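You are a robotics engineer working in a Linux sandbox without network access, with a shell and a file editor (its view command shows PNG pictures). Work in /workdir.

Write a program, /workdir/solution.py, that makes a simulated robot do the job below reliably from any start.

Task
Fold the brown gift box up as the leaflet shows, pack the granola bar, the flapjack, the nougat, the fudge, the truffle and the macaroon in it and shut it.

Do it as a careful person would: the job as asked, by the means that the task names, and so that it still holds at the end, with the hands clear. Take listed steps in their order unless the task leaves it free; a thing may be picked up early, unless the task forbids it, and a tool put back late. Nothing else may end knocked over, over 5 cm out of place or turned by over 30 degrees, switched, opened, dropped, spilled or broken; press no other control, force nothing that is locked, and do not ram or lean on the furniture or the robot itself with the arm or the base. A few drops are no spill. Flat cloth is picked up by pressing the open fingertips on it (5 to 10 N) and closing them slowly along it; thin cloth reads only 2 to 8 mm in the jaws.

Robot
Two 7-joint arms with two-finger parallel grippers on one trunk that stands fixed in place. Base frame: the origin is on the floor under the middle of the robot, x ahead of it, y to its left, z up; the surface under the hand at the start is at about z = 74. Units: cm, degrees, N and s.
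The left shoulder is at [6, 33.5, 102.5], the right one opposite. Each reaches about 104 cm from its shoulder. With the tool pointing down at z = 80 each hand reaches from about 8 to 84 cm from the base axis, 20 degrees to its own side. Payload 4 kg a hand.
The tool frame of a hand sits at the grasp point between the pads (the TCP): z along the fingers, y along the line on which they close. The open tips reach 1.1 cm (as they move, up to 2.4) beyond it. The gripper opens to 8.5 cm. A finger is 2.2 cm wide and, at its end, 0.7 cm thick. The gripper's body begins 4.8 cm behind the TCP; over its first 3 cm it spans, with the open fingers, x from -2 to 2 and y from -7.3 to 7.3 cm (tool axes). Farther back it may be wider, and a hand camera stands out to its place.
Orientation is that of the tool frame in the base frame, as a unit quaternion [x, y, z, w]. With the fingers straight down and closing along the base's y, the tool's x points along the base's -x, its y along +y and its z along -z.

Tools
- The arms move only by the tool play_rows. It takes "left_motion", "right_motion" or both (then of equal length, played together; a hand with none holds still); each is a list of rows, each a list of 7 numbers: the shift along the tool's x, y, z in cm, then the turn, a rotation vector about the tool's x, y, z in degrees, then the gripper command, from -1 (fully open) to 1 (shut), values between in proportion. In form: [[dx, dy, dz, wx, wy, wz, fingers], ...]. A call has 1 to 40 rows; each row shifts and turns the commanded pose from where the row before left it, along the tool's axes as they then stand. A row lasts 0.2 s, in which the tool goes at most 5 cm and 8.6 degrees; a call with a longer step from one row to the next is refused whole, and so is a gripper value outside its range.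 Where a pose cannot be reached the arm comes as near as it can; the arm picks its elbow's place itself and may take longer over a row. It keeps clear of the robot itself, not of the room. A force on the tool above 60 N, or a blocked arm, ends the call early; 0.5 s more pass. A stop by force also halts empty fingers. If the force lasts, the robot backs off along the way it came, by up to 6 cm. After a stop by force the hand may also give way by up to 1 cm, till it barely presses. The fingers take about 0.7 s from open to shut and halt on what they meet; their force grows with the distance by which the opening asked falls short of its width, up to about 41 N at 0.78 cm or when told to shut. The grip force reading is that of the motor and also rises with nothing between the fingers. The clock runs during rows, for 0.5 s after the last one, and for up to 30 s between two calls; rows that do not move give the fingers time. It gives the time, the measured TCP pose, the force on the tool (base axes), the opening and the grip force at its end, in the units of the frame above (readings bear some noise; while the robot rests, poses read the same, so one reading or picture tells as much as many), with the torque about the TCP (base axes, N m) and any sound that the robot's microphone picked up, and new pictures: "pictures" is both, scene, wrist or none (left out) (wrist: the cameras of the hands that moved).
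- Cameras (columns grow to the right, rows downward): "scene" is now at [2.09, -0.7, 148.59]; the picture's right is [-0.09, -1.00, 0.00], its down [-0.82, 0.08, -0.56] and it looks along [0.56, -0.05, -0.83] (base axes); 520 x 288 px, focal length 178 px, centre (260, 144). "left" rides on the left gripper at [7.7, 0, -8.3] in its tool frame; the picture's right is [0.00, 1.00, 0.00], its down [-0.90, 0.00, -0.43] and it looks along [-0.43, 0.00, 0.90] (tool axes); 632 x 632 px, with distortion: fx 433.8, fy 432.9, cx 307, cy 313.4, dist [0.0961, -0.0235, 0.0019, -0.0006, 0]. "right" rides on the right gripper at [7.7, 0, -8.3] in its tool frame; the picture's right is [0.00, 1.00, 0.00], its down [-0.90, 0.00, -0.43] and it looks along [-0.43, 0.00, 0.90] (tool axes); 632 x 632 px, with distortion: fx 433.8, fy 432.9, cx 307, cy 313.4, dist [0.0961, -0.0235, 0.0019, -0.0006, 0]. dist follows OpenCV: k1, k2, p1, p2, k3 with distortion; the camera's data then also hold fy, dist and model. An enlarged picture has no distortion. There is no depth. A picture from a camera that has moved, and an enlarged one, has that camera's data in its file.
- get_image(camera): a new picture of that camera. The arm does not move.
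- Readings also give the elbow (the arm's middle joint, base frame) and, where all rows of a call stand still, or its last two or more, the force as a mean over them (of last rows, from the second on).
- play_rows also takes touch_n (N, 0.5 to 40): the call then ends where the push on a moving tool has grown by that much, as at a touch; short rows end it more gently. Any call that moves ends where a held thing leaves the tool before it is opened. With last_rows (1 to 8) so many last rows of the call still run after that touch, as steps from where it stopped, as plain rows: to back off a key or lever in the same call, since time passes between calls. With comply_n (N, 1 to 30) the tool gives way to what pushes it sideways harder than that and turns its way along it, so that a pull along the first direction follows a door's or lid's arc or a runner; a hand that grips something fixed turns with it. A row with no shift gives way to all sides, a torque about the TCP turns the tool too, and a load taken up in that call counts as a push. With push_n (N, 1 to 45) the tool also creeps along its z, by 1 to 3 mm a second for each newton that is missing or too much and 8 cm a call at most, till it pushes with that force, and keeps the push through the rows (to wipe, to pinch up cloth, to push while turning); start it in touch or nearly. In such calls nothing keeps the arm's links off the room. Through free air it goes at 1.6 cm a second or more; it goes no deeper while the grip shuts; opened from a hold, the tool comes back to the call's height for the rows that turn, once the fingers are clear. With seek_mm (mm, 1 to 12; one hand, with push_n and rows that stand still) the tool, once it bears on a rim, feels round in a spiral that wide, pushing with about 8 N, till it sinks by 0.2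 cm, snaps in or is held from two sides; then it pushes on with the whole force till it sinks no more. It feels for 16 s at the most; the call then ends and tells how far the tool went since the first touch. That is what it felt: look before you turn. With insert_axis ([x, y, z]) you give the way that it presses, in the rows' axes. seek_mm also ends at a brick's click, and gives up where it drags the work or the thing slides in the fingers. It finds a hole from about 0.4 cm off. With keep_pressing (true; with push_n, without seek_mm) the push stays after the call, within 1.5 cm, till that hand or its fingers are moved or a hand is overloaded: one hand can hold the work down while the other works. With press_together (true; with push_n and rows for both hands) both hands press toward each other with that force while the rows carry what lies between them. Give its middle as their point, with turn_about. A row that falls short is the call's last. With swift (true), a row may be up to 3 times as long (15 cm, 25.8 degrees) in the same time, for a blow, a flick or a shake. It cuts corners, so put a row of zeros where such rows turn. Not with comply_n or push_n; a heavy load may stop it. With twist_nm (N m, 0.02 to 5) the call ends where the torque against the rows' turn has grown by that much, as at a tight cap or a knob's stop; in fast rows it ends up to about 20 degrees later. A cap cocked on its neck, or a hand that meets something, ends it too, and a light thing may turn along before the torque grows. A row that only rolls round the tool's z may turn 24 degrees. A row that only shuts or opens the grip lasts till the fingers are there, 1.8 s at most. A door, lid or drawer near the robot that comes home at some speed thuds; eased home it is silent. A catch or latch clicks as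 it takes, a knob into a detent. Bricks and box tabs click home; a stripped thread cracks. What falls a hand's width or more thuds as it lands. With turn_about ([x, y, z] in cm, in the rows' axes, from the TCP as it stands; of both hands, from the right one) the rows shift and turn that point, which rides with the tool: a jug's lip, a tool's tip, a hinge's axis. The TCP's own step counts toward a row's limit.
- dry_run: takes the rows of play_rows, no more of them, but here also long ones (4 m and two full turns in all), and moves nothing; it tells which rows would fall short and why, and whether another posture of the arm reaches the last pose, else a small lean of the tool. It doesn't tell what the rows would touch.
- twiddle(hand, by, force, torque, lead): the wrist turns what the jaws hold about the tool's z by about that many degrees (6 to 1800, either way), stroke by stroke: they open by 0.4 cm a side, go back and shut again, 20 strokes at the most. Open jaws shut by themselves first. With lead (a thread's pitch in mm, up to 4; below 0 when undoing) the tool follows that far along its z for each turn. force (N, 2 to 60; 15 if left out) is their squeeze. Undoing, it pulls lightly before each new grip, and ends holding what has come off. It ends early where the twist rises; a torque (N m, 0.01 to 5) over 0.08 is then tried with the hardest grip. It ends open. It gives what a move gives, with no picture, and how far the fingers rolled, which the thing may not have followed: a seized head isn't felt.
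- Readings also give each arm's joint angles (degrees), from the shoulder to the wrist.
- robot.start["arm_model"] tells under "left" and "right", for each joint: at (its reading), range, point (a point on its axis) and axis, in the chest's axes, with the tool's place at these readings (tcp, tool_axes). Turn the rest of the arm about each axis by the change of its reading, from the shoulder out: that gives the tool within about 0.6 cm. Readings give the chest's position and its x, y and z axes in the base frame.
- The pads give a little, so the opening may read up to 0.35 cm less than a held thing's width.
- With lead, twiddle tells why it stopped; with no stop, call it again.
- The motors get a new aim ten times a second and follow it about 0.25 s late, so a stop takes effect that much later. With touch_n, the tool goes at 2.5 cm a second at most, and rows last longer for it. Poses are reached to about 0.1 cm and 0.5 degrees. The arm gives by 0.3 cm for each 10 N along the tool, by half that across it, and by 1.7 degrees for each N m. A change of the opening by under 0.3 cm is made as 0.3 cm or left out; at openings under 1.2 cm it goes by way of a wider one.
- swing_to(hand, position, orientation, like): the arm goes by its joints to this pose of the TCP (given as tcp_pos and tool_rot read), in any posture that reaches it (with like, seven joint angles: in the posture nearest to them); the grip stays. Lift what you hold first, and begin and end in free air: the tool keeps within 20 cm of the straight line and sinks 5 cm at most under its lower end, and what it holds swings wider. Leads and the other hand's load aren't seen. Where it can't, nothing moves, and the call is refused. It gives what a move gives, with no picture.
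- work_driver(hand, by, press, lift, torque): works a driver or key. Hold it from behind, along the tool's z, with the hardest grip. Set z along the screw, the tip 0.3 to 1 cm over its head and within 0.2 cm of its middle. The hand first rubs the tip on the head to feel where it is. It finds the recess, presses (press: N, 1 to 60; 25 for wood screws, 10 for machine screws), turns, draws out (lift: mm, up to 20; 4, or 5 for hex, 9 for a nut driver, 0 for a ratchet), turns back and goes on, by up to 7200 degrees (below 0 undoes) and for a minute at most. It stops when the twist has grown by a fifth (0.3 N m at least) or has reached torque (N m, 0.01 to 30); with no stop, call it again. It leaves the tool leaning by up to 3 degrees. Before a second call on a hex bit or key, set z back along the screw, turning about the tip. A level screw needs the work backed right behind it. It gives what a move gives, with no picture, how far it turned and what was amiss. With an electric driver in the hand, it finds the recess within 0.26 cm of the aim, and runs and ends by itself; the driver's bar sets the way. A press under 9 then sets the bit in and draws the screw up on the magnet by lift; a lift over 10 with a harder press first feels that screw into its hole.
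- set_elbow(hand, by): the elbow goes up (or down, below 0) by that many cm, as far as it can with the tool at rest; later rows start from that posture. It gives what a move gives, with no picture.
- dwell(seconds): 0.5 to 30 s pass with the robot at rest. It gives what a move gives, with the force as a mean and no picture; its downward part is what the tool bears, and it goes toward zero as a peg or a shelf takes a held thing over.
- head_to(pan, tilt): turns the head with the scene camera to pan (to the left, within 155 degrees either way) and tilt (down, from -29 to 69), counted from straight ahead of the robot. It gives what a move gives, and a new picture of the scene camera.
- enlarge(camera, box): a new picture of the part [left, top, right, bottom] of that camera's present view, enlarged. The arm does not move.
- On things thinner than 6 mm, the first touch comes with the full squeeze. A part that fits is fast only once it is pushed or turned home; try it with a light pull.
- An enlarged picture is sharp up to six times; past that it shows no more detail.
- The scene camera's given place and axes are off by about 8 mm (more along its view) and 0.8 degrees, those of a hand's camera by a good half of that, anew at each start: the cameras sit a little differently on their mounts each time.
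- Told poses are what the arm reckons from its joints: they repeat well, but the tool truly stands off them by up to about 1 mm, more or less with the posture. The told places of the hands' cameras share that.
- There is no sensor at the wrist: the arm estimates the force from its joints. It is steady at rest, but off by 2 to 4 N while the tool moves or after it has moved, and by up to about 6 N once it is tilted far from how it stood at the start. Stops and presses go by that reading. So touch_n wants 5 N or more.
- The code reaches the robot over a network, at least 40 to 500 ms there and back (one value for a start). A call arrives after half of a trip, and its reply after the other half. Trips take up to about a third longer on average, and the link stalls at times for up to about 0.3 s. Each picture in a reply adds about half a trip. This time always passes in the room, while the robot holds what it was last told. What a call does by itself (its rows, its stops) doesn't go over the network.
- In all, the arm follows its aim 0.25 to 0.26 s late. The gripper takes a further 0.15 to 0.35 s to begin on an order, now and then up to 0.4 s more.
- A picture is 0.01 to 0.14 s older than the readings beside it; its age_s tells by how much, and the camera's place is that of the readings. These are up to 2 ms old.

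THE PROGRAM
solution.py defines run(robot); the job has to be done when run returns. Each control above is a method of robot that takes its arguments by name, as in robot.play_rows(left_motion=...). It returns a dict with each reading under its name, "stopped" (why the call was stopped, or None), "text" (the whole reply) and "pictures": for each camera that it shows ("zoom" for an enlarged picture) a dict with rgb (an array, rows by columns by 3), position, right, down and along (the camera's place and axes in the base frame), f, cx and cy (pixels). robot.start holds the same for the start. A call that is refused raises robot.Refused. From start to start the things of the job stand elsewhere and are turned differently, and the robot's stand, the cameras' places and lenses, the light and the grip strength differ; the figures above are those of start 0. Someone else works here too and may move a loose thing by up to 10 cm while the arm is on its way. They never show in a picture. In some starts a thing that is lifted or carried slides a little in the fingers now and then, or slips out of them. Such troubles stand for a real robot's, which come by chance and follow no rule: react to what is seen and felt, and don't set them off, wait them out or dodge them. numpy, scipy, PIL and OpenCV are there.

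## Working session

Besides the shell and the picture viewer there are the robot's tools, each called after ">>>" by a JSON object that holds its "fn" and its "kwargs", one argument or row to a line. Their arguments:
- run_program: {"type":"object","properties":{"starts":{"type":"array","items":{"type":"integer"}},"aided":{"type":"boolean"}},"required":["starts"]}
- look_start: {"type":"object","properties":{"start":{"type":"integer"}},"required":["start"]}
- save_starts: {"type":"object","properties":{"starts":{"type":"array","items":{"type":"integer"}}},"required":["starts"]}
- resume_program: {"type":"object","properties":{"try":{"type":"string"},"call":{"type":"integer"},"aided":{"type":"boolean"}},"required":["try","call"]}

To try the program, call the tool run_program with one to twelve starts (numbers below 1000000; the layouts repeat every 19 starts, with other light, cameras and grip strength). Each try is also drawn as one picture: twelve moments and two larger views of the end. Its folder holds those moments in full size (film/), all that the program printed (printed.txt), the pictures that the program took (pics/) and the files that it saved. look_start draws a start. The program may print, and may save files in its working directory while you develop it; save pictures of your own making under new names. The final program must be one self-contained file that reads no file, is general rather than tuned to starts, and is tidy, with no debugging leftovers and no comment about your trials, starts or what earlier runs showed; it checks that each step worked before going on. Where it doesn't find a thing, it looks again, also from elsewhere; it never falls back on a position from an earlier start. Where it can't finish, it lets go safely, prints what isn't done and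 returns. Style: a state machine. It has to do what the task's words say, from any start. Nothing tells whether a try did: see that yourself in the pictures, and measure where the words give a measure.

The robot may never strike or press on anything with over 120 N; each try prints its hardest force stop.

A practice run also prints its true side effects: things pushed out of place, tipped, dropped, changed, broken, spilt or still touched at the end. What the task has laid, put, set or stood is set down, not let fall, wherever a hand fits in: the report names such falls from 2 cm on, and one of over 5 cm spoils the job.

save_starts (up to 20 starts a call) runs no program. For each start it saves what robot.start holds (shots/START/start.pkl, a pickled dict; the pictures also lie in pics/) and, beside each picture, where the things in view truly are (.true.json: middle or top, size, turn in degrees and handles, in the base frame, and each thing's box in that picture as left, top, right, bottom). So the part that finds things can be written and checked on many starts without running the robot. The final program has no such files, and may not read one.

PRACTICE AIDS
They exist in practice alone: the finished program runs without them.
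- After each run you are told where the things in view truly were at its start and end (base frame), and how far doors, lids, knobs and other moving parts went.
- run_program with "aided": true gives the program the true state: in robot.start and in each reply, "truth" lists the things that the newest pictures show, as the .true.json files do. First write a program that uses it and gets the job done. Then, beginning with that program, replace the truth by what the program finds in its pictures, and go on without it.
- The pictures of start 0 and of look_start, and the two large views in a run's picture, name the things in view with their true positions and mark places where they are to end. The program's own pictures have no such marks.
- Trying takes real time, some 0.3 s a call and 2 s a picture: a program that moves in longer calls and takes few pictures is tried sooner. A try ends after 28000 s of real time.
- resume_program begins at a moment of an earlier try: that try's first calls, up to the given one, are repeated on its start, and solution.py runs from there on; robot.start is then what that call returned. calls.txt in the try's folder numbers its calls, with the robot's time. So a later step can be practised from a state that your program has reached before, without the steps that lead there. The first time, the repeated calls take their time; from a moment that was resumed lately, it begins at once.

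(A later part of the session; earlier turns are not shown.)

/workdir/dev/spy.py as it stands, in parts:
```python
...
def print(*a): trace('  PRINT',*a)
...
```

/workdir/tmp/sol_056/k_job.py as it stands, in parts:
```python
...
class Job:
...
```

>>> {"fn": "run_program", "kwargs": {
  "starts": [113,49,100,102,104,105,106,110],
  "aided": true
}}

```text
start 113: the program ran to its end; ended at 174 s after 131 calls; force stops 0; side effects: none; picture: runs/060_start113/film.png
truly, at the start (base frame, cm): brown gift box middle [46.6, -14.1, 74.1], turned -10.0 degrees; granola bar middle [68.0, 22.2, 74.8], turned 65.0 degrees; brown gift box inside top [46.6, -13.9, 74.3], turned -10.0 degrees; flapjack middle [70.9, 12.0, 74.9], turned 75.0 degrees; nougat middle [70.2, -4.1, 75.0], turned -85.0 degrees; fudge middle [66.7, -18.7, 75.0], turned -163.0 degrees; truffle middle [76.1, -25.3, 75.1], turned -136.0 degrees; macaroon middle [65.6, -10.9, 75.1], turned 126.0 degrees; brown gift box front wall middle [44.7, -24.5, 74.1], turned to -0.0 degrees (shut 90.0, open 0.0); brown gift box wall top middle [44.2, -27.2, 74.1], turned to -0.0 degrees (shut 90.0, open 0.0); brown gift box inner wall middle [43.8, -29.9, 74.1], turned to 0.0 degrees (shut 90.0, open 0.0); brown gift box lid flap middle [52.0, 15.6, 74.1], turned to 0.0 degrees (shut 90.0, open 0.0); brown gift box right front ear middle [55.6, -26.6, 74.1], turned to -0.0 degrees (shut 90.0, open 0.0); brown gift box lid middle [50.3, 6.2, 74.1], turned to 0.0 degrees (shut 90.0, open 0.0); brown gift box left front ear middle [33.8, -22.7, 74.1], turned to -0.0 degrees (shut 90.0, open 0.0); brown gift box right side middle [57.5, -16.1, 74.1], turned to 0.0 degrees (shut 90.0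, open 0.0)
truly, at the end (base frame, cm): brown gift box middle [46.6, -14.1, 74.1], turned -10.0 degrees; granola bar middle [68.0, 22.2, 74.8], turned 65.0 degrees; brown gift box inside top [46.6, -13.9, 74.3], turned -10.0 degrees; flapjack middle [70.9, 11.5, 74.9], turned 75.0 degrees; nougat middle [70.2, -4.1, 75.0], turned -85.0 degrees; fudge middle [66.7, -18.7, 75.0], turned -163.0 degrees; truffle middle [76.1, -25.3, 75.1], turned -136.0 degrees; macaroon middle [65.6, -10.9, 75.1], turned 126.0 degrees; brown gift box inner wall middle [43.8, -29.9, 74.1], turned to 0.0 degrees (shut 90.0, open 0.0); brown gift box wall top middle [44.2, -27.2, 74.1], turned to -0.0 degrees (shut 90.0, open 0.0); brown gift box front wall middle [44.7, -24.5, 74.1], turned to -0.0 degrees (shut 90.0, open 0.0); brown gift box right front ear middle [55.6, -26.6, 74.1], turned to -0.0 degrees (shut 90.0, open 0.0); brown gift box left front ear middle [33.8, -22.7, 74.1], turned to -0.0 degrees (shut 90.0, open 0.0); brown gift box right side middle [57.5, -16.1, 74.1], turned to 0.0 degrees (shut 90.0, open 0.0); brown gift box left side middle [35.7, -12.1, 74.1], turned to 0.0 degrees (shut 90.0, open 0.0); brown gift box lid flap middle [52.0, 15.6, 74.1], turned to 0.0 degrees (shut 90.0, open 0.0)
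truly, parts that move: brown gift box front wall turns from 90 (shut) to 0 (open) degrees: -0 at the start, -0 to -0 on the way, -0 at the end; brown gift box wall top turns from 90 (shut) to 0 (open) degrees: -0 at the start, -0 to -0 on the way, -0 at the end; brown gift box inner wall turns from 90 (shut) to 0 (open) degrees: 0 at the start, 0 to 0 on the way, 0 at the end; brown gift box lid flap turns from 90 (shut) to 0 (open) degrees: 0 at the start, 0 to 0 on the way, 0 at the end; brown gift box right front ear turns from 90 (shut) to 0 (open) degrees: -0 at the start, -0 to -0 on the way, -0 at the end; brown gift box lid turns from 90 (shut) to 0 (open) degrees: 0 at the start, 0 to 0 on the way, 0 at the end; brown gift box left front ear turns from 90 (shut) to 0 (open) degrees: -0 at the start, -0 to -0 on the way, -0 at the end; brown gift box right side turns from 90 (shut) to 0 (open) degrees: 0 at the start, 0 to 0 on the way, 0 at the end

start 49: the program ran to its end; ended at 242 s after 129 calls; force stops 0; side effects: gift truffle broken; picture: runs/060_start49/film.png
truly, at the start (base frame, cm): brown gift box middle [37.5, -9.6, 74.1], turned -11.0 degrees; granola bar middle [65.8, 16.6, 74.8], turned 91.0 degrees; brown gift box inside top [37.5, -9.4, 74.3], turned -11.0 degrees; flapjack middle [64.1, 7.6, 74.9], turned -141.0 degrees; nougat middle [57.6, -5.0, 75.0], turned 98.0 degrees; fudge middle [66.5, -4.3, 75.0], turned -31.0 degrees; truffle middle [64.8, -19.8, 75.1], turned -29.0 degrees; macaroon middle [57.5, -15.5, 75.1], turned -169.0 degrees; brown gift box right lid wing middle [51.2, 9.1, 74.1], turned to 0.0 degrees (shut 90.0, open 0.0); brown gift box lid middle [41.3, 10.7, 74.1], turned to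 0.0 degrees (shut 90.0, open 0.0); brown gift box lid flap middle [43.0, 20.1, 74.1], turned to 0.0 degrees (shut 90.0, open 0.0); brown gift box right back ear middle [50.3, -1.3, 74.1], turned to 0.0 degrees (shut 90.0, open 0.0); brown gift box right front ear middle [46.3, -22.2, 74.1], turned to -0.0 degrees (shut 90.0, open 0.0); brown gift box back wall middle [39.4, 0.8, 74.1], turned to -0.0 degrees (shut 90.0, open 0.0); brown gift box left lid wing middle [31.5, 12.8, 74.1], turned to 0.0 degrees (shut 90.0, open 0.0); brown gift box inner wall middle [34.5, -25.3, 74.1], turned to 0.0 degrees (shut 90.0, open 0.0)
truly, at the end (base frame, cm): brown gift box middle [37.5, -9.6, 74.1], turned -11.0 degrees; granola bar middle [65.8, 16.6, 74.8], turned 91.0 degrees; brown gift box inside top [37.5, -9.4, 74.3], turned -11.0 degrees; flapjack middle [64.3, 7.7, 74.9], turned -142.0 degrees; nougat middle [57.6, -5.0, 75.0], turned 98.0 degrees; fudge middle [66.8, -4.3, 75.0], turned -30.0 degrees; truffle middle [65.0, -19.8, 75.1], turned -29.0 degrees; macaroon middle [57.8, -15.5, 75.1], turned -168.0 degrees; brown gift box right front ear middle [46.3, -22.2, 74.1], turned to -0.0 degrees (shut 90.0, open 0.0); brown gift box inner wall middle [34.5, -25.3, 74.1], turned to 0.0 degrees (shut 90.0, open 0.0); brown gift box wall top middle [35.0, -22.7, 74.1], turned to -0.0 degrees (shut 90.0, open 0.0); brown gift box front wall middle [35.5, -20.0, 74.1], turned to -0.0 degrees (shut 90.0, open 0.0); brown gift box lid flap middle [43.0, 20.1, 74.1], turned to 0.0 degrees (shut 90.0, open 0.0); brown gift box right side middle [48.3, -11.6, 74.1], turned to 0.0 degrees (shut 90.0, open 0.0); brown gift box left front ear middle [24.6, -18.1, 74.1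], turned to -0.0 degrees (shut 90.0, open 0.0); brown gift box lid middle [41.3, 10.7, 74.1], turned to 0.0 degrees (shut 90.0, open 0.0)
truly, parts that move: brown gift box right lid wing turns from 90 (shut) to 0 (open) degrees: 0 at the start, 0 to 0 on the way, 0 at the end; brown gift box lid turns from 90 (shut) to 0 (open) degrees: 0 at the start, 0 to 0 on the way, 0 at the end; brown gift box lid flap turns from 90 (shut) to 0 (open) degrees: 0 at the start, 0 to 0 on the way, 0 at the end; brown gift box right back ear turns from 90 (shut) to 0 (open) degrees: 0 at the start, 0 to 0 on the way, 0 at the end; brown gift box right front ear turns from 90 (shut) to 0 (open) degrees: -0 at the start, -0 to -0 on the way, -0 at the end; brown gift box back wall turns from 90 (shut) to 0 (open) degrees: -0 at the start, -0 to -0 on the way, -0 at the end; brown gift box left lid wing turns from 90 (shut) to 0 (open) degrees: 0 at the start, 0 to 0 on the way, 0 at the end; brown gift box inner wall turns from 90 (shut) to 0 (open) degrees: 0 at the start, 0 to 0 on the way, 0 at the end

start 100: the program ran to its end; ended at 308 s after 145 calls; force stops 0; side effects: gift truffle broken; picture: runs/060_start100/film.png
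truly, at the start (base frame, cm): brown gift box middle [39.6, -11.4, 74.1], turned -20.0 degrees; granola bar middle [63.2, 28.0, 74.8], turned -150.0 degrees; brown gift box inside top [39.7, -11.3, 74.3], turned -20.0 degrees; flapjack middle [60.2, 13.6, 74.9], turned 131.0 degrees; nougat middle [68.1, 19.3, 75.0], turned -165.0 degrees; fudge middle [67.0, 2.4, 75.0], turned 140.0 degrees; truffle middle [54.7, -22.8, 75.1], turned 6.0 degrees; macaroon middle [60.7, -11.3, 75.1], turned 177.0 degrees; brown gift box right side middle [50.0, -15.2, 74.1], turned to 0.0 degrees (shut 90.0, open 0.0); brown gift box right front ear middle [46.4, -25.3, 74.1], turned to -0.0 degrees (shut 90.0, open 0.0); brown gift box front wall middle [36.1, -21.4, 74.1], turned to -0.0 degrees (shut 90.0, open 0.0); brown gift box wall top middle [35.2, -24.0, 74.1], turned to -0.0 degrees (shut 90.0, open 0.0); brown gift box right back ear middle [53.5, -5.2, 74.1], turned to 0.0 degrees (shut 90.0, open 0.0); brown gift box inner wall middle [34.3, -26.5, 74.1], turned to 0.0 degrees (shut 90.0, open 0.0); brown gift box back wall middle [43.2, -1.5, 74.1], turned to -0.0 degrees (shut 90.0, open 0.0); brown gift box lid flap middle [49.7, 17.0, 74.1], turned to 0.0 degrees (shut 90.0, open 0.0)
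truly, at the end (base frame, cm): brown gift box middle [39.6, -11.4, 74.1], turned -20.0 degrees; granola bar middle [63.2, 28.0, 74.8], turned -150.0 degrees; brown gift box inside top [39.7, -11.3, 74.3], turned -20.0 degrees; flapjack middle [60.4, 13.5, 74.9], turned 135.0 degrees; nougat middle [68.1, 19.3, 75.0], turned -165.0 degrees; fudge middle [67.2, 2.2, 75.0], turned 144.0 degrees; truffle middle [54.6, -22.8, 75.1], turned 7.0 degrees; macaroon middle [60.6, -11.3, 75.1], turned 177.0 degrees; brown gift box right front ear middle [46.4, -25.3, 74.1], turned to -0.0 degrees (shut 90.0, open 0.0); brown gift box inner wall middle [34.3, -26.5, 74.1], turned to 0.0 degrees (shut 90.0, open 0.0); brown gift box wall top middle [35.2, -24.0, 74.1], turned to -0.0 degrees (shut 90.0, open 0.0); brown gift box front wall middle [36.1, -21.4, 74.1], turned to -0.0 degrees (shut 90.0, open 0.0); brown gift box right side middle [50.0, -15.2, 74.1], turned to 0.0 degrees (shut 90.0, open 0.0); brown gift box lid flap middle [49.7, 17.0, 74.1], turned to 0.0 degrees (shut 90.0, open 0.0); brown gift box left front ear middle [25.6, -17.9, 74.1], turned to -0.0 degrees (shut 90.0, open 0.0); brown gift box right back ear middle [53.5, -5.2, 74.1], turned to 0.0 degrees (shut 90.0, open 0.0)
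truly, parts that move: brown gift box right side turns from 90 (shut) to 0 (open) degrees: 0 at the start, 0 to 0 on the way, 0 at the end; brown gift box right front ear turns from 90 (shut) to 0 (open) degrees: -0 at the start, -0 to -0 on the way, -0 at the end; brown gift box front wall turns from 90 (shut) to 0 (open) degrees: -0 at the start, -0 to -0 on the way, -0 at the end; brown gift box wall top turns from 90 (shut) to 0 (open) degrees: -0 at the start, -0 to -0 on the way, -0 at the end; brown gift box right back ear turns from 90 (shut) to 0 (open) degrees: 0 at the start, 0 to 0 on the way, 0 at the end; brown gift box inner wall turns from 90 (shut) to 0 (open) degrees: 0 at the start, 0 to 0 on the way, 0 at the end; brown gift box back wall turns from 90 (shut) to 0 (open) degrees: -0 at the start, -0 to -0 on the way, -0 at the end; brown gift box lid flap turns from 90 (shut) to 0 (open) degrees: 0 at the start, 0 to 0 on the way, 0 at the end

start 102: the program ran to its end; ended at 242 s after 138 calls; force stops 0; side effects: gift fudge broken; gift truffle broken; picture: runs/060_start102/film.png
truly, at the start (base frame, cm): brown gift box middle [43.5, -13.4, 74.1], turned 21.0 degrees; granola bar middle [61.6, 13.8, 74.8], turned 173.0 degrees; brown gift box inside top [43.4, -13.2, 74.3], turned 21.0 degrees; flapjack middle [70.0, 8.1, 74.9], turned -94.0 degrees; nougat middle [67.0, -21.6, 75.0], turned -147.0 degrees; fudge middle [72.2, -28.0, 75.0], turned 168.0 degrees; truffle middle [67.6, -40.1, 75.1], turned -121.0 degrees; macaroon middle [60.4, -5.7, 75.1], turned 63.0 degrees; brown gift box right lid wing middle [45.2, 9.8, 74.1], turned to 0.0 degrees (shut 90.0, open 0.0); brown gift box inner wall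 middle [49.3, -28.3, 74.1], turned to 0.0 degrees (shut 90.0, open 0.0); brown gift box lid middle [36.0, 5.8, 74.1], turned to -0.0 degrees (shut 90.0, open 0.0); brown gift box lid flap middle [32.5, 14.8, 74.1], turned to 0.0 degrees (shut 90.0, open 0.0); brown gift box right back ear middle [49.9, 0.4, 74.1], turned to 0.0 degrees (shut 90.0, open 0.0); brown gift box wall top middle [48.3, -25.8, 74.1], turned to -0.0 degrees (shut 90.0, open 0.0); brown gift box back wall middle [39.6, -3.5, 74.1], turned to -0.0 degrees (shut 90.0, open 0.0); brown gift box front wall middle [47.3, -23.2, 74.1], turned to -0.0 degrees (shut 90.0, open 0.0)
truly, at the end (base frame, cm): brown gift box middle [43.5, -13.4, 74.1], turned 21.0 degrees; granola bar middle [61.6, 13.8, 74.8], turned 173.0 degrees; brown gift box inside top [43.4, -13.2, 74.3], turned 21.0 degrees; flapjack middle [70.0, 8.1, 74.9], turned -94.0 degrees; nougat middle [67.0, -21.6, 75.0], turned -147.0 degrees; fudge middle [72.3, -27.9, 75.0], turned 168.0 degrees; truffle middle [67.5, -40.1, 75.1], turned -121.0 degrees; macaroon middle [60.6, -5.7, 75.1], turned 64.0 degrees; brown gift box inner wall middle [49.3, -28.3, 74.1], turned to 0.0 degrees (shut 90.0, open 0.0); brown gift box wall top middle [48.3, -25.8, 74.1], turned to -0.0 degrees (shut 90.0, open 0.0); brown gift box front wall middle [47.3, -23.2, 74.1], turned to -0.0 degrees (shut 90.0, open 0.0); brown gift box left front ear middle [37.1, -27.4, 74.1], turned to -0.0 degrees (shut 90.0, open 0.0); brown gift box right front ear middle [57.7, -19.4, 74.1], turned to -0.0 degrees (shut 90.0, open 0.0); brown gift box left side middle [33.2, -17.4, 74.1], turned to 0.0 degrees (shut 90.0, open 0.0); brown gift box right side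 middle [53.8, -9.4, 74.1], turned to 0.0 degrees (shut 90.0, open 0.0); brown gift box lid flap middle [32.5, 14.8, 74.1], turned to 0.0 degrees (shut 90.0, open 0.0)
truly, parts that move: brown gift box right lid wing turns from 90 (shut) to 0 (open) degrees: 0 at the start, 0 to 0 on the way, 0 at the end; brown gift box inner wall turns from 90 (shut) to 0 (open) degrees: 0 at the start, 0 to 0 on the way, 0 at the end; brown gift box lid turns from 90 (shut) to 0 (open) degrees: -0 at the start, -0 to -0 on the way, -0 at the end; brown gift box lid flap turns from 90 (shut) to 0 (open) degrees: 0 at the start, 0 to 0 on the way, 0 at the end; brown gift box right back ear turns from 90 (shut) to 0 (open) degrees: 0 at the start, 0 to 0 on the way, 0 at the end; brown gift box wall top turns from 90 (shut) to 0 (open) degrees: -0 at the start, -0 to -0 on the way, -0 at the end; brown gift box back wall turns from 90 (shut) to 0 (open) degrees: -0 at the start, -0 to -0 on the way, -0 at the end; brown gift box front wall turns from 90 (shut) to 0 (open) degrees: -0 at the start, -0 to -0 on the way, -0 at the end

start 104: the program ran to its end; ended at 241 s after 137 calls; force stops 0; side effects: gift truffle broken; picture: runs/060_start104/film.png
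truly, at the start (base frame, cm): brown gift box middle [39.9, -2.8, 74.1], turned 2.0 degrees; granola bar middle [65.5, 21.9, 74.8], turned 134.0 degrees; brown gift box inside top [39.9, -2.6, 74.3], turned 2.0 degrees; flapjack middle [58.9, 7.9, 74.9], turned 7.0 degrees; nougat middle [57.1, -19.9, 75.0], turned 150.0 degrees; fudge middle [67.4, -6.0, 75.0], turned 7.0 degrees; truffle middle [64.5, -23.3, 75.1], turned 149.0 degrees; macaroon middle [60.0, -6.2, 75.1], turned 59.0 degrees; brown gift box right lid wing middle [49.3, 18.4, 74.1], turned to 0.0 degrees (shut 90.0, open 0.0); brown gift box right back ear middle [50.6, 8.0, 74.1], turned to 0.0 degrees (shut 90.0, open 0.0); brown gift box lid middle [39.3, 17.8, 74.1], turned to 0.0 degrees (shut 90.0, open 0.0); brown gift box inner wall middle [40.3, -18.8, 74.1], turned to 0.0 degrees (shut 90.0, open 0.0); brown gift box lid flap middle [39.0, 27.4, 74.1], turned to 0.0 degrees (shut 90.0, open 0.0); brown gift box wall top middle [40.3, -16.1, 74.1], turned to -0.0 degrees (shut 90.0, open 0.0); brown gift box right front ear middle [51.2, -13.2, 74.1], turned to -0.0 degrees (shut 90.0, open 0.0); brown gift box front wall middle [40.2, -13.4, 74.1], turned to -0.0 degrees (shut 90.0, open 0.0)
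truly, at the end (base frame, cm): brown gift box middle [39.9, -2.8, 74.1], turned 2.0 degrees; granola bar middle [65.5, 21.9, 74.8], turned 134.0 degrees; brown gift box inside top [39.9, -2.6, 74.3], turned 2.0 degrees; flapjack middle [59.1, 7.9, 74.9], turned 8.0 degrees; nougat middle [57.1, -19.9, 75.0], turned 150.0 degrees; fudge middle [67.4, -6.0, 75.0], turned 7.0 degrees; truffle middle [65.0, -23.3, 75.1], turned 148.0 degrees; macaroon middle [60.5, -6.2, 75.1], turned 59.0 degrees; brown gift box lid flap middle [39.0, 27.4, 74.1], turned to 0.0 degrees (shut 90.0, open 0.0); brown gift box inner wall middle [40.3, -18.8, 74.1], turned to 0.0 degrees (shut 90.0, open 0.0); brown gift box wall top middle [40.3, -16.1, 74.1], turned to -0.0 degrees (shut 90.0, open 0.0); brown gift box front wall middle [40.2, -13.4, 74.1], turned to -0.0 degrees (shut 90.0, open 0.0); brown gift box right front ear middle [51.2, -13.2, 74.1], turned to -0.0 degrees (shut 90.0, open 0.0); brown gift box right lid wing middle [49.3, 18.4, 74.1], turned to 0.0 degrees (shut 90.0, open 0.0); brown gift box lid middle [39.3, 17.8, 74.1], turned to 0.0 degrees (shut 90.0, open 0.0); brown gift box left front ear middle [29.1, -13.8, 74.1], turned to -0.0 degrees (shut 90.0, open 0.0)
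truly, parts that move: brown gift box right lid wing turns from 90 (shut) to 0 (open) degrees: 0 at the start, 0 to 0 on the way, 0 at the end; brown gift box right back ear turns from 90 (shut) to 0 (open) degrees: 0 at the start, 0 to 0 on the way, 0 at the end; brown gift box lid turns from 90 (shut) to 0 (open) degrees: 0 at the start, 0 to 0 on the way, 0 at the end; brown gift box inner wall turns from 90 (shut) to 0 (open) degrees: 0 at the start, 0 to 0 on the way, 0 at the end; brown gift box lid flap turns from 90 (shut) to 0 (open) degrees: 0 at the start, 0 to 0 on the way, 0 at the end; brown gift box wall top turns from 90 (shut) to 0 (open) degrees: -0 at the start, -0 to -0 on the way, -0 at the end; brown gift box right front ear turns from 90 (shut) to 0 (open) degrees: -0 at the start, -0 to -0 on the way, -0 at the end; brown gift box front wall turns from 90 (shut) to 0 (open) degrees: -0 at the start, -0 to -0 on the way, -0 at the end

start 105: the program ran to its end; ended at 217 s after 131 calls; force stops 0; side effects: none; picture: runs/060_start105/film.png
truly, at the start (base frame, cm): brown gift box middle [41.8, -7.4, 74.1], turned 1.0 degrees; granola bar middle [67.0, 10.8, 74.8], turned 177.0 degrees; brown gift box inside top [41.8, -7.3, 74.3], turned 1.0 degrees; flapjack middle [60.2, 11.6, 74.9], turned 103.0 degrees; nougat middle [54.3, -31.0, 75.0], turned -69.0 degrees; fudge middle [67.8, -18.8, 75.0], turned -131.0 degrees; truffle middle [60.0, -15.6, 75.1], turned -11.0 degrees; macaroon middle [65.5, -0.6, 75.1], turned -177.0 degrees; brown gift box right lid wing middle [51.3, 13.8, 74.1], turned to 0.0 degrees (shut 90.0, open 0.0); brown gift box lid middle [41.3, 13.2, 74.1], turned to 0.0 degrees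 (shut 90.0, open 0.0); brown gift box lid flap middle [41.0, 22.8, 74.1], turned to 0.0 degrees (shut 90.0, open 0.0); brown gift box right back ear middle [52.6, 3.4, 74.1], turned to 0.0 degrees (shut 90.0, open 0.0); brown gift box inner wall middle [42.2, -23.4, 74.1], turned to 0.0 degrees (shut 90.0, open 0.0); brown gift box back wall middle [41.6, 3.1, 74.1], turned to -0.0 degrees (shut 90.0, open 0.0); brown gift box wall top middle [42.2, -20.7, 74.1], turned to -0.0 degrees (shut 90.0, open 0.0); brown gift box front wall middle [42.1, -18.0, 74.1], turned to -0.0 degrees (shut 90.0, open 0.0)
truly, at the end (base frame, cm): brown gift box middle [41.8, -7.4, 74.1], turned 1.0 degrees; granola bar middle [67.0, 10.8, 74.8], turned 177.0 degrees; brown gift box inside top [41.8, -7.3, 74.3], turned 1.0 degrees; flapjack middle [60.4, 11.4, 74.9], turned 104.0 degrees; nougat middle [54.3, -31.0, 75.0], turned -69.0 degrees; fudge middle [67.8, -18.8, 75.0], turned -131.0 degrees; truffle middle [59.7, -15.5, 75.1], turned -15.0 degrees; macaroon middle [65.2, -0.7, 75.1], turned -176.0 degrees; brown gift box inner wall middle [42.2, -23.4, 74.1], turned to 0.0 degrees (shut 90.0, open 0.0); brown gift box wall top middle [42.2, -20.7, 74.1], turned to -0.0 degrees (shut 90.0, open 0.0); brown gift box front wall middle [42.1, -18.0, 74.1], turned to -0.0 degrees (shut 90.0, open 0.0); brown gift box lid flap middle [41.0, 22.8, 74.1], turned to 0.0 degrees (shut 90.0, open 0.0); brown gift box right front ear middle [53.2, -17.9, 74.1], turned to -0.0 degrees (shut 90.0, open 0.0); brown gift box left front ear middle [31.1, -18.5, 74.1], turned to -0.0 degrees (shut 90.0, open 0.0); brown gift box right lid wing middle [51.3, 13.8, 74.1], turned to 0.0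 degrees (shut 90.0, open 0.0); brown gift box lid middle [41.3, 13.2, 74.1], turned to 0.0 degrees (shut 90.0, open 0.0)
truly, parts that move: brown gift box right lid wing turns from 90 (shut) to 0 (open) degrees: 0 at the start, 0 to 0 on the way, 0 at the end; brown gift box lid turns from 90 (shut) to 0 (open) degrees: 0 at the start, 0 to 0 on the way, 0 at the end; brown gift box lid flap turns from 90 (shut) to 0 (open) degrees: 0 at the start, 0 to 0 on the way, 0 at the end; brown gift box right back ear turns from 90 (shut) to 0 (open) degrees: 0 at the start, 0 to 0 on the way, 0 at the end; brown gift box inner wall turns from 90 (shut) to 0 (open) degrees: 0 at the start, 0 to 0 on the way, 0 at the end; brown gift box back wall turns from 90 (shut) to 0 (open) degrees: -0 at the start, -0 to -0 on the way, -0 at the end; brown gift box wall top turns from 90 (shut) to 0 (open) degrees: -0 at the start, -0 to -0 on the way, -0 at the end; brown gift box front wall turns from 90 (shut) to 0 (open) degrees: -0 at the start, -0 to -0 on the way, -0 at the end

start 106: the program ran to its end; ended at 135 s after 104 calls; force stops 0; side effects: none; picture: runs/060_start106/film.png
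truly, at the start (base frame, cm): brown gift box middle [37.5, -9.6, 74.1], turned -11.0 degrees; granola bar middle [65.8, 16.6, 74.8], turned 91.0 degrees; brown gift box inside top [37.5, -9.4, 74.3], turned -11.0 degrees; flapjack middle [64.1, 7.6, 74.9], turned -141.0 degrees; nougat middle [57.6, -5.0, 75.0], turned 98.0 degrees; fudge middle [66.5, -4.2, 75.0], turned -31.0 degrees; truffle middle [64.8, -19.7, 75.1], turned -29.0 degrees; macaroon middle [57.5, -15.5, 75.1], turned -169.0 degrees; brown gift box lid middle [41.3, 10.7, 74.1], turned to 0.0 degrees (shut 90.0, open 0.0); brown gift box right lid wing middle [51.2, 9.1, 74.1], turned to 0.0 degrees (shut 90.0, open 0.0); brown gift box right front ear middle [46.3, -22.2, 74.1], turned to -0.0 degrees (shut 90.0, open 0.0); brown gift box back wall middle [39.4, 0.8, 74.1], turned to -0.0 degrees (shut 90.0, open 0.0); brown gift box lid flap middle [43.0, 20.1, 74.1], turned to 0.0 degrees (shut 90.0, open 0.0); brown gift box right back ear middle [50.3, -1.3, 74.1], turned to 0.0 degrees (shut 90.0, open 0.0); brown gift box right side middle [48.3, -11.6, 74.1], turned to 0.0 degrees (shut 90.0, open 0.0); brown gift box left lid wing middle [31.5, 12.8, 74.1], turned to 0.0 degrees (shut 90.0, open 0.0)
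truly, at the end (base frame, cm): brown gift box middle [37.5, -9.6, 74.1], turned -11.0 degrees; granola bar middle [65.8, 16.6, 74.8], turned 91.0 degrees; brown gift box inside top [37.5, -9.4, 74.3], turned -11.0 degrees; flapjack middle [64.1, 7.6, 74.9], turned -141.0 degrees; nougat middle [57.6, -5.0, 75.0], turned 98.0 degrees; fudge middle [68.0, 4.1, 75.0], turned -32.0 degrees; truffle middle [64.8, -19.7, 75.1], turned -29.0 degrees; macaroon middle [57.5, -15.5, 75.1], turned -169.0 degrees; brown gift box right front ear middle [46.3, -22.2, 74.1], turned to -0.0 degrees (shut 90.0, open 0.0); brown gift box inner wall middle [34.5, -25.3, 74.1], turned to 0.0 degrees (shut 90.0, open 0.0); brown gift box wall top middle [35.0, -22.7, 74.1], turned to -0.0 degrees (shut 90.0, open 0.0); brown gift box front wall middle [35.5, -20.0, 74.1], turned to -0.0 degrees (shut 90.0, open 0.0); brown gift box lid flap middle [43.0, 20.1, 74.1], turned to 0.0 degrees (shut 90.0, open 0.0); brown gift box right side middle [48.3, -11.6, 74.1], turned to 0.0 degrees (shut 90.0, open 0.0); brown gift box left front ear middle [24.6, -18.1, 74.1], turned to -0.0 degrees (shut 90.0, open 0.0); brown gift box lid middle [41.3, 10.7, 74.1], turned to 0.0 degrees (shut 90.0, open 0.0)
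truly, parts that move: brown gift box lid turns from 90 (shut) to 0 (open) degrees: 0 at the start, 0 to 0 on the way, 0 at the end; brown gift box right lid wing turns from 90 (shut) to 0 (open) degrees: 0 at the start, 0 to 0 on the way, 0 at the end; brown gift box right front ear turns from 90 (shut) to 0 (open) degrees: -0 at the start, -0 to -0 on the way, -0 at the end; brown gift box back wall turns from 90 (shut) to 0 (open) degrees: -0 at the start, -0 to -0 on the way, -0 at the end; brown gift box lid flap turns from 90 (shut) to 0 (open) degrees: 0 at the start, 0 to 0 on the way, 0 at the end; brown gift box right back ear turns from 90 (shut) to 0 (open) degrees: 0 at the start, 0 to 0 on the way, 0 at the end; brown gift box right side turns from 90 (shut) to 0 (open) degrees: 0 at the start, 0 to 0 on the way, 0 at the end; brown gift box left lid wing turns from 90 (shut) to 0 (open) degrees: 0 at the start, 0 to 0 on the way, 0 at the end

start 110: the program ran to its end; ended at 250 s after 135 calls; force stops 0; side effects: none; picture: runs/060_start110/film.png
truly, at the start (base frame, cm): brown gift box middle [39.6, -0.2, 74.1], turned -20.0 degrees; granola bar middle [64.2, 27.5, 74.8], turned -101.0 degrees; brown gift box inside top [39.7, 0.0, 74.3], turned -20.0 degrees; flapjack middle [64.6, 7.7, 74.9], turned -40.0 degrees; nougat middle [66.8, -4.9, 75.0], turned -16.0 degrees; fudge middle [59.7, -15.2, 75.0], turned 88.0 degrees; truffle middle [53.7, -30.6, 75.1], turned 109.0 degrees; macaroon middle [61.3, -1.1, 75.1], turned 16.0 degrees; brown gift box right front ear middle [46.4, -14.0, 74.1], turned to -0.0 degrees (shut 90.0, open 0.0); brown gift box lid middle [46.6, 19.3, 74.1], turned to 0.0 degrees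 (shut 90.0, open 0.0); brown gift box lid flap middle [49.8, 28.3, 74.1], turned to 0.0 degrees (shut 90.0, open 0.0); brown gift box inner wall middle [34.2, -15.2, 74.1], turned to 0.0 degrees (shut 90.0, open 0.0); brown gift box wall top middle [35.1, -12.7, 74.1], turned to -0.0 degrees (shut 90.0, open 0.0); brown gift box right lid wing middle [56.1, 16.1, 74.1], turned to 0.0 degrees (shut 90.0, open 0.0); brown gift box front wall middle [36.0, -10.1, 74.1], turned to -0.0 degrees (shut 90.0, open 0.0); brown gift box left lid wing middle [37.2, 22.9, 74.1], turned to 0.0 degrees (shut 90.0, open 0.0)
truly, at the end (base frame, cm): brown gift box middle [39.6, -0.2, 74.1], turned -20.0 degrees; granola bar middle [64.2, 27.5, 74.8], turned -101.0 degrees; brown gift box inside top [39.7, 0.0, 74.3], turned -20.0 degrees; flapjack middle [65.1, 7.3, 74.9], turned -40.0 degrees; nougat middle [66.8, -4.9, 75.0], turned -16.0 degrees; fudge middle [59.8, -15.0, 75.0], turned 87.0 degrees; truffle middle [53.6, -30.6, 75.1], turned 108.0 degrees; macaroon middle [61.2, -1.2, 75.1], turned 15.0 degrees; brown gift box lid flap middle [49.8, 28.3, 74.1], turned to 0.0 degrees (shut 90.0, open 0.0); brown gift box left lid wing middle [37.2, 22.9, 74.1], turned to 0.0 degrees (shut 90.0, open 0.0); brown gift box right front ear middle [46.4, -14.0, 74.1], turned to -0.0 degrees (shut 90.0, open 0.0); brown gift box lid middle [46.6, 19.3, 74.1], turned to 0.0 degrees (shut 90.0, open 0.0); brown gift box inner wall middle [34.2, -15.2, 74.1], turned to 0.0 degrees (shut 90.0, open 0.0); brown gift box wall top middle [35.1, -12.7, 74.1], turned to -0.0 degrees (shut 90.0, open 0.0); brown gift box front wall middle [36.0, -10.1, 74.1], turned to -0.0 degrees (shut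 90.0, open 0.0); brown gift box right lid wing middle [56.1, 16.1, 74.1], turned to 0.0 degrees (shut 90.0, open 0.0)
truly, parts that move: brown gift box right front ear turns from 90 (shut) to 0 (open) degrees: -0 at the start, -0 to -0 on the way, -0 at the end; brown gift box lid turns from 90 (shut) to 0 (open) degrees: 0 at the start, 0 to 0 on the way, 0 at the end; brown gift box lid flap turns from 90 (shut) to 0 (open) degrees: 0 at the start, 0 to 0 on the way, 0 at the end; brown gift box inner wall turns from 90 (shut) to 0 (open) degrees: 0 at the start, 0 to 0 on the way, 0 at the end; brown gift box wall top turns from 90 (shut) to 0 (open) degrees: -0 at the start, -0 to -0 on the way, -0 at the end; brown gift box right lid wing turns from 90 (shut) to 0 (open) degrees: 0 at the start, 0 to 0 on the way, 0 at the end; brown gift box front wall turns from 90 (shut) to 0 (open) degrees: -0 at the start, -0 to -0 on the way, -0 at the end; brown gift box left lid wing turns from 90 (shut) to 0 (open) degrees: 0 at the start, 0 to 0 on the way, 0 at the end
```

```bash
cd /workdir && cp tmp/solution_058.py solution.py; echo "sq .5,.4,.45,.5,.55,.6,.65,.7,.75,.8,.5"; tail -n 9 runs/060*/grips.txt
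```

```text
sq .5,.4,.45,.5,.55,.6,.65,.7,.75,.8,.5
==> runs/060_start100/grips.txt <==
shut [29.2, 30.4]
fud l 2.96/13(2.7) 3.03/7 3.00/11 2.96/13(2.6) 2.96/14(2.7) 2.96/14(2.7) 2.89/14 2.89/14(2.8) 2.81/17 2.81/17 2.89/5
tru r 3.18/11(2.7) 3.29/6 3.18/8(2.9) 3.15/9(3.0) 3.11/9(2.7) 3.11/11 3.03/13(2.7) 3.00/9(2.6) 2.96/10 2.96/13(2.9) 3.03/6
fla l 3.40/13(2.7) 3.40/11 3.44/10 3.40/13(2.7) 3.40/14 3.37/16(2.8) 3.33/18 3.33/17(2.7) 3.29/20(2.6) 3.26/19(2.7) 3.33/8
mac r 3.29/16(2.7) 3.33/11(2.6) 3.29/14 3.29/14(2.7) 3.29/18 3.29/18(2.7) 3.26/21 3.26/21 3.26/21(2.8) 3.18/22(2.7) 3.26/13(2.7)

==> runs/060_start102/grips.txt <==
shut [27.0, 25.7]
fud r 3.00/9 3.00/8 3.00/9 3.00/9 2.92/10 2.88/10 2.88/11 2.85/11 2.80/12 2.73/12 2.73/0(3.0)
tru r 3.25/12 3.25/9 3.25/9 3.25/12 3.20/12 3.20/12 3.12/13 3.08/14 3.05/15 3.00/14 3.12/5
fla l 3.45/12 3.45/8 3.45/11 3.45/10 3.40/12 3.40/14 3.40/16 3.35/18 3.35/19 3.35/19 3.40/12
mac r 3.33/15 3.33/11 3.33/12 3.33/14 3.33/15 3.27/18 3.27/18 3.27/19 3.27/18 3.25/20 3.27/12

==> runs/060_start104/grips.txt <==
shut [28.9, 26.4]
tru r 3.27/10 3.27/8 3.27/10 3.23/10 3.23/10 3.15/11 3.12/12 3.08/12 3.04/13 3.00/13 3.12/4
fla l 3.46/10 3.46/7 3.46/10(2.7) 3.46/10 3.46/11 3.38/13 3.38/13 3.38/17(2.9) 3.38/18 3.34/21 3.46/10
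mac r 3.27/11 3.31/9 3.31/10 3.27/11 3.27/13 3.27/14 3.23/17 3.23/18 3.19/20 3.15/20 3.23/10

==> runs/060_start105/grips.txt <==
shut [32.6, 32.6]
tru r 3.16/10 3.25/7 3.20/7 3.20/8 3.16/11 3.16/12 3.08/13 3.08/13 3.04/14 2.99/14 3.08/5
fla l 3.40/11 3.43/7 3.40/10 3.40/12 3.40/12 3.40/15 3.37/16 3.37/16 3.32/18 3.28/18 3.37/9
mac r 3.28/13 3.32/10 3.32/11 3.32/12 3.28/15 3.28/16 3.28/20 3.25/20 3.25/23 3.20/24 3.28/13

==> runs/060_start106/grips.txt <==
shut [30.9, 29.8]

==> runs/060_start110/grips.txt <==
shut [23.0, 25.4]
fud r 2.97/12 3.00/8 3.00/8 2.97/12 2.90/12 2.90/11 2.87/13 2.84/14 2.81/14 2.71/13 2.81/3(4.5)
tru r 3.20/11 3.23/8 3.20/10 3.20/11 3.20/12 3.17/13 3.07/14 3.07/14 3.00/13 3.00/14 3.07/4
fla l 3.43/11 3.43/8 3.43/12 3.43/12 3.40/14 3.40/16 3.40/18 3.40/18 3.40/19 3.37/20 3.43/12
mac r 3.20/12 3.23/8 3.20/12 3.20/12 3.20/14(2.7) 3.20/14 3.17/17 3.17/18 3.17/21 3.17/19 3.20/12

==> runs/060_start113/grips.txt <==
shut [32.9, 30.9]
fla l 3.39/16 3.45/12 3.39/14 3.39/16 3.36/18 3.31/16 3.28/17 3.25/20 3.19/20 3.16/20 3.25/6

==> runs/060_start49/grips.txt <==
shut [21.6, 22.1]
fud r 2.97/9 3.00/6 2.97/9 2.97/9 2.97/12 2.97/12 2.89/12 2.81/12 2.81/14 2.75/15 2.89/4
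tru r 3.16/8 3.21/6 3.21/6 3.16/9 3.13/12 3.13/11 3.05/10 3.05/12 3.00/13 2.97/12 3.05/5
fla l 3.40/11 3.43/9 3.40/11 3.40/12 3.40/13 3.35/15 3.35/16 3.35/16 3.32/16 3.32/17 3.35/11
mac r 3.24/14 3.27/9 3.24/12 3.24/12 3.24/13 3.24/15 3.24/16 3.24/16 3.21/16 3.16/20 3.21/12
```

```bash
cd /workdir && cut -c1-150 runs/060_start{113,106,104}/log.txt | grep -v TEXT | head -50; cat > dev/x6.py <<'E'

def prepare():
    def steps(self,states):
        arms,sc=self.arms,self.scene; R=SPY._r
        f=open('grips.txt','w')
        def g(w): return 1-2*w/8.5
        def poll(t0,n=14):
            out=[]
            for i in range(n):
                r=R.dry_run(right_motion=[[0,0,0,0,0,0,0]])
                out.append(f"{r.get('time_s',0)-t0:.1f}:{r.get('right_opening')}/{r.get('right_finger_force')}")
            return out
        r=R.dry_run(right_motion=[[0,0,0,0,0,0,0]]); _print(list(r),r['text'][:300],file=f)
        r=R.get_image(camera='scene'); _print(list(r),file=f)
        for a,b in ((5.6,2.7),(5.6,2.7),(3.3,2.95),(3.3,2.95),(3.3,2.95),(3.3,3.1),(3.3,3.1),(3.3,3.2)):
            r=R.play_rows(right_motion=[[0,0,0,0,0,0,g(7)]]*3)
            r=R.play_rows(right_motion=[[0,0,0,0,0,0,g(a)]]*3); t0=r['time_s']; o=r['right_opening']
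            r=R.play_rows(right_motion=[[0,0,0.05,0,0,0,g(b)]])
            _print(a,b,o,f"{r['time_s']-t0:.1f}:{r['right_opening']}",*poll(t0),file=f)
            r=R.dwell(seconds=.5); _print('   dwell',f"{r['time_s']-t0:.1f}:{r['right_opening']}",file=f,flush=True)
    Job.step_through=steps
E
dev/mk dev/x6.py
```

```text
   see 8 [ 45.8 -13.2 -10.1] err [-0.85  0.89  0.13]  | things 6
fudge moved
fudge moved
fudge moved
truffle moved
truffle moved
truffle moved
macaroon moved
macaroon moved
macaroon moved
  PRINT The box is folded, packed and shut.
END 131 174 
   see 8 [ 36.3  -8.7 -10.7] err [-1.17  0.88 -0.09]  | things 6
fudge moved
fudge moved
fudge moved
truffle moved
truffle moved
truffle moved
flapjack moved
flapjack moved
flapjack moved
macaroon moved
macaroon moved
macaroon moved
  PRINT The box is folded, packed and shut.
END 104 135 
   see 8 [40.4 -1.3  1.6] err [ 0.57  1.47 -0.03]  | things 6
fudge moved
fudge moved
fudge moved
  PRINT The box is folded, packed and shut.
END 137 241 
```

>>> {"fn": "run_program", "kwargs": {
  "starts": [113],
  "aided": true
}}

```text
start 113: the program ran to its end; ended at 80 s after 154 calls; force stops 0; side effects: none; picture: runs/061_start113/film.png
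truly, at the start (base frame, cm): brown gift box middle [46.6, -14.1, 74.1], turned -10.0 degrees; granola bar middle [68.0, 22.2, 74.8], turned 65.0 degrees; brown gift box inside top [46.6, -13.9, 74.3], turned -10.0 degrees; flapjack middle [70.9, 12.0, 74.9], turned 75.0 degrees; nougat middle [70.2, -4.1, 75.0], turned -85.0 degrees; fudge middle [66.7, -18.7, 75.0], turned -163.0 degrees; truffle middle [76.1, -25.3, 75.1], turned -136.0 degrees; macaroon middle [65.6, -10.9, 75.1], turned 126.0 degrees; brown gift box front wall middle [44.7, -24.5, 74.1], turned to -0.0 degrees (shut 90.0, open 0.0); brown gift box wall top middle [44.2, -27.2, 74.1], turned to -0.0 degrees (shut 90.0, open 0.0); brown gift box inner wall middle [43.8, -29.9, 74.1], turned to 0.0 degrees (shut 90.0, open 0.0); brown gift box lid flap middle [52.0, 15.6, 74.1], turned to 0.0 degrees (shut 90.0, open 0.0); brown gift box right front ear middle [55.6, -26.6, 74.1], turned to -0.0 degrees (shut 90.0, open 0.0); brown gift box lid middle [50.3, 6.2, 74.1], turned to 0.0 degrees (shut 90.0, open 0.0); brown gift box left front ear middle [33.8, -22.7, 74.1], turned to -0.0 degrees (shut 90.0, open 0.0); brown gift box right side middle [57.5, -16.1, 74.1], turned to 0.0 degrees (shut 90.0, open 0.0)
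truly, at the end (base frame, cm): brown gift box middle [46.6, -14.1, 74.1], turned -10.0 degrees; granola bar middle [68.0, 22.2, 74.8], turned 65.0 degrees; brown gift box inside top [46.6, -13.9, 74.3], turned -10.0 degrees; flapjack middle [70.9, 12.0, 74.9], turned 75.0 degrees; nougat middle [70.2, -4.1, 75.0], turned -85.0 degrees; fudge middle [66.7, -18.7, 75.0], turned -163.0 degrees; truffle middle [76.1, -25.3, 75.1], turned -136.0 degrees; macaroon middle [65.6, -10.9, 75.1], turned 126.0 degrees; brown gift box inner wall middle [43.8, -29.9, 74.1], turned to 0.0 degrees (shut 90.0, open 0.0); brown gift box wall top middle [44.2, -27.2, 74.1], turned to -0.0 degrees (shut 90.0, open 0.0); brown gift box front wall middle [44.7, -24.5, 74.1], turned to -0.0 degrees (shut 90.0, open 0.0); brown gift box right front ear middle [55.6, -26.6, 74.1], turned to -0.0 degrees (shut 90.0, open 0.0); brown gift box left front ear middle [33.8, -22.7, 74.1], turned to -0.0 degrees (shut 90.0, open 0.0); brown gift box right side middle [57.5, -16.1, 74.1], turned to 0.0 degrees (shut 90.0, open 0.0); brown gift box left side middle [35.7, -12.1, 74.1], turned to 0.0 degrees (shut 90.0, open 0.0); brown gift box lid flap middle [52.0, 15.6, 74.1], turned to 0.0 degrees (shut 90.0, open 0.0)
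truly, parts that move: brown gift box front wall turns from 90 (shut) to 0 (open) degrees: -0 at the start, -0 to -0 on the way, -0 at the end; brown gift box wall top turns from 90 (shut) to 0 (open) degrees: -0 at the start, -0 to -0 on the way, -0 at the end; brown gift box inner wall turns from 90 (shut) to 0 (open) degrees: 0 at the start, 0 to 0 on the way, 0 at the end; brown gift box lid flap turns from 90 (shut) to 0 (open) degrees: 0 at the start, 0 to 0 on the way, 0 at the end; brown gift box right front ear turns from 90 (shut) to 0 (open) degrees: -0 at the start, -0 to -0 on the way, -0 at the end; brown gift box lid turns from 90 (shut) to 0 (open) degrees: 0 at the start, 0 to 0 on the way, 0 at the end; brown gift box left front ear turns from 90 (shut) to 0 (open) degrees: -0 at the start, -0 to -0 on the way, -0 at the end; brown gift box right side turns from 90 (shut) to 0 (open) degrees: 0 at the start, 0 to 0 on the way, 0 at the end
```

```bash
cd /workdir && cp tmp/solution_058.py solution.py; cat runs/061*/grips.txt | cut -c1-600
```

```text
['stopped', 'text', 'every row is in reach', 'truth', 'pictures'] every row is in reach
['stopped', 'text', 'taken', 'truth', 'pictures']
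5.6 2.7 5.68 1.4:2.67 -24.2:None/None -24.2:None/None -24.2:None/None -24.2:None/None -24.2:None/None -24.2:None/None -24.2:None/None -24.2:None/None -24.2:None/None -24.2:None/None -24.2:None/None -24.2:None/None -24.2:None/None -24.2:None/None
   dwell 4.1:2.67
5.6 2.7 5.6 1.2:2.67 -31.9:None/None -31.9:None/None -31.9:None/None -31.9:None/None -31.9:None/None -31.9:None/None -31.9:None/None -31.9:None/None -31.9:None/None -31.9:None/None -31.9:None/None -31.9:None/None -31.9:None/None -31.9:None/None
   dwell 3.9:2.67
3.3 2.95 3.31 1.3:2.93 -39.4:None/None -39.4:None/None -39.4:None/None -39.4:None/None -39.4:None/None -39.4:None/None -39.4:None/None -39.4:None/None -39.4:None/None -39.4:None/None -39.4:None/None -39.4:None/None -39.4:None/None -39.4:None/None
   dwell 4.0:2.93
3.3 2.95 3.28 1.4:2.96 -47.0:None/None -47.0:None/None -47.0:None/None -47.0:None/None -47.0:None/None -47.0:None/None -47.0:None/None -47.0:None/None -47.0:None/None -47.0:None/None -47.0:None/None -47.0:None/None -47.0:None/None -47.0:None/None
   dwell 4.0:2.96
3.3 2.95 3.28 1.3:2.96 -54.7:None/None -54.7:None/None -54.7:None/None -54.7:None/None -54.7:None/None -54.7:None/None -54.7:None/None -54.7:None/None -54.7:None/None -54.7:None/None -54.7:None/None -54.7:None/None -54.7:None/None -54.7:None/None
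   dwell 3.9:2.96
3.3 3.1 3.28 0.8:3.28 -62.6:None/None -62.6:None/None -62.6:None/None -62.6:None/None -62.6:None/None -62.6:None/None -62.6:None/None -62.6:None/None -62.6:None/None -62.6:None/None -62.6:None/None -62.6:None/None -62.6:None/None -62.6:None/None
   dwell 3.5:3.28
3.3 3.1 3.28 0.8:3.28 -69.6:None/None -69.6:None/None -69.6:None/None -69.6:None/None -69.6:None/None -69.6:None/None -69.6:None/None -69.6:None/None -69.6:None/None -69.6:None/None -69.6:None/None -69.6:None/None -69.6:None/None -69.6:None/None
   dwell 3.5:3.28
3.3 3.2 3.28 0.8:3.28 -76.7:None/None -76.7:None/None -76.7:None/None -76.7:None/None -76.7:None/None -76.7:None/None -76.7:None/None -76.7:None/None -76.7:None/None -76.7:None/None -76.7:None/None -76.7:None/None -76.7:None/None -76.7:None/None
   dwell 3.6:3.28
```

```bash
cd /workdir && cat > dev/gr <<'E'
#!/bin/bash
cat > /workdir/solution.py <<F
def run(robot):
    t=robot.start['time_s']; out=[robot.start['right_opening']]
    for w in $1:
        r=robot.dwell(seconds=.5) if w==0 else robot.play_rows(right_motion=[[0,0,0,0,0,0,1-2*w/8.5]]*3)
        if w<5: out.append(f"{w}:{r['right_opening']}/{r['right_finger_force']:.0f}({r['time_s']-t:.1f})"+'S'*bool(r['stopped']))
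        t=r['time_s']
    print(*out)
F
E
chmod +x dev/gr; dev/gr "[0,2.8,0,5.6,2.8,5.6,2.8,5.6,2.75,5.6,2.7,0,5.6,2.7,5.6,2.7,5.6,2.7,5.6,2.7,5.6,2.6,5.6,2.5]"
```

```text
(no output)
```

>>> {"fn": "resume_program", "kwargs": {
  "try": "058_start113",
  "call": 335
}}

```text
start 113: the program ran to its end; ended at 668 s after 24 calls; force stops 0; side effects: gift fudge broken; gift fudge is still touched; picture: runs/062_start113/film.png
truly, at the start (base frame, cm): brown gift box middle [46.6, -14.1, 74.1], turned -10.0 degrees; granola bar middle [68.0, 22.2, 74.8], turned 65.0 degrees; brown gift box inside top [46.6, -13.9, 74.3], turned -10.0 degrees; flapjack middle [70.9, 12.0, 74.9], turned 75.0 degrees; nougat middle [70.2, -4.1, 75.0], turned -85.0 degrees; fudge middle [66.7, -18.7, 75.0], turned -163.0 degrees; truffle middle [76.1, -25.3, 75.1], turned -136.0 degrees; macaroon middle [65.6, -10.9, 75.1], turned 126.0 degrees; brown gift box front wall middle [44.7, -24.5, 74.1], turned to -0.0 degrees (shut 90.0, open 0.0); brown gift box wall top middle [44.2, -27.2, 74.1], turned to -0.0 degrees (shut 90.0, open 0.0); brown gift box inner wall middle [43.8, -29.9, 74.1], turned to 0.0 degrees (shut 90.0, open 0.0); brown gift box lid flap middle [52.0, 15.6, 74.1], turned to 0.0 degrees (shut 90.0, open 0.0); brown gift box right front ear middle [55.6, -26.6, 74.1], turned to -0.0 degrees (shut 90.0, open 0.0); brown gift box lid middle [50.3, 6.2, 74.1], turned to 0.0 degrees (shut 90.0, open 0.0); brown gift box left front ear middle [33.8, -22.7, 74.1], turned to -0.0 degrees (shut 90.0, open 0.0); brown gift box right side middle [57.5, -16.1, 74.1], turned to 0.0 degrees (shut 90.0, open 0.0)
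truly, at the end (base frame, cm): brown gift box middle [44.7, -7.2, 74.1], turned -4.0 degrees; granola bar middle [41.3, -7.3, 75.1], turned 87.0 degrees; brown gift box inside top [44.7, -7.0, 74.3], turned -4.0 degrees; flapjack middle [48.0, -3.3, 75.2], turned -3.0 degrees; nougat middle [48.2, -7.6, 75.3], turned -93.0 degrees; fudge middle [66.7, -18.6, 75.0], turned -163.0 degrees; macaroon middle [65.6, -10.9, 75.1], turned 126.0 degrees; brown gift box right side middle [53.4, -7.8, 76.6], turned to 89.5 degrees (shut 90.0, open 0.0); brown gift box inner wall middle [44.2, -14.6, 76.7], turned to 98.3 degrees (shut 90.0, open 0.0); brown gift box wall top middle [44.2, -15.0, 79.0], turned to 80.7 degrees (shut 90.0, open 0.0); brown gift box right back ear middle [51.2, 0.3, 76.6], turned to 87.8 degrees (shut 90.0, open 0.0); brown gift box lid flap middle [46.3, 16.3, 88.4], turned to 68.2 degrees (shut 90.0, open 0.0); brown gift box back wall middle [45.4, 2.9, 75.6], turned to 37.8 degrees (shut 90.0, open 0.0); brown gift box right lid wing middle [53.9, 9.4, 83.4], turned to 93.2 degrees (shut 90.0, open 0.0); gift box leaflet middle [87.8, 5.3, 87.3], turned -88.0 degrees; brown gift box left side middle [36.1, -6.6, 76.6], turned to 89.5 degrees (shut 90.0, open 0.0)
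truly, parts that move: brown gift box front wall turns from 90 (shut) to 0 (open) degrees: -0 at the start, -0 to 91.3 on the way, 89.5 at the end; brown gift box wall top turns from 90 (shut) to 0 (open) degrees: -0 at the start, -0 to 81.2 on the way, 80.7 at the end; brown gift box inner wall turns from 90 (shut) to 0 (open) degrees: 0 at the start, 0 to 121.1 on the way, 98.3 at the end; brown gift box lid flap turns from 90 (shut) to 0 (open) degrees: 0 at the start, 0 to 117.2 on the way, 68.2 at the end; brown gift box right front ear turns from 90 (shut) to 0 (open) degrees: -0 at the start, -27.9 to 150.5 on the way, 89.6 at the end; brown gift box lid turns from 90 (shut) to 0 (open) degrees: 0 at the start, -2.8 to 8.9 on the way, 0.1 at the end; brown gift box left front ear turns from 90 (shut) to 0 (open) degrees: -0 at the start, -51 to 151.3 on the way, 89.6 at the end; brown gift box right side turns from 90 (shut) to 0 (open) degrees: 0 at the start, 0 to 146.7 on the way, 89.5 at the end
5.57 0:5.57/0(1.1) 2.8:2.84/0(2.4)S 0:2.84/0(1.1) 2.8:2.84/0(1.8) 2.8:2.84/0(1.6) 2.75:2.73/0(1.6) 2.7:2.73/0(1.8) 0:2.73/0(1.1) 2.7:2.73/0(1.7) 2.7:2.73/0(1.6) 2.7:2.73/0(1.8) 2.7:2.73/0(1.6) 2.6:2.64/0(1.8) 2.5:2.55/0(1.8)
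```

```bash
cd /workdir && dev/gr "[2.7,0,5.6,2.7,5.6,2.7,5.6,2.7,5.6,2.7]"
```

```text
(no output)
```

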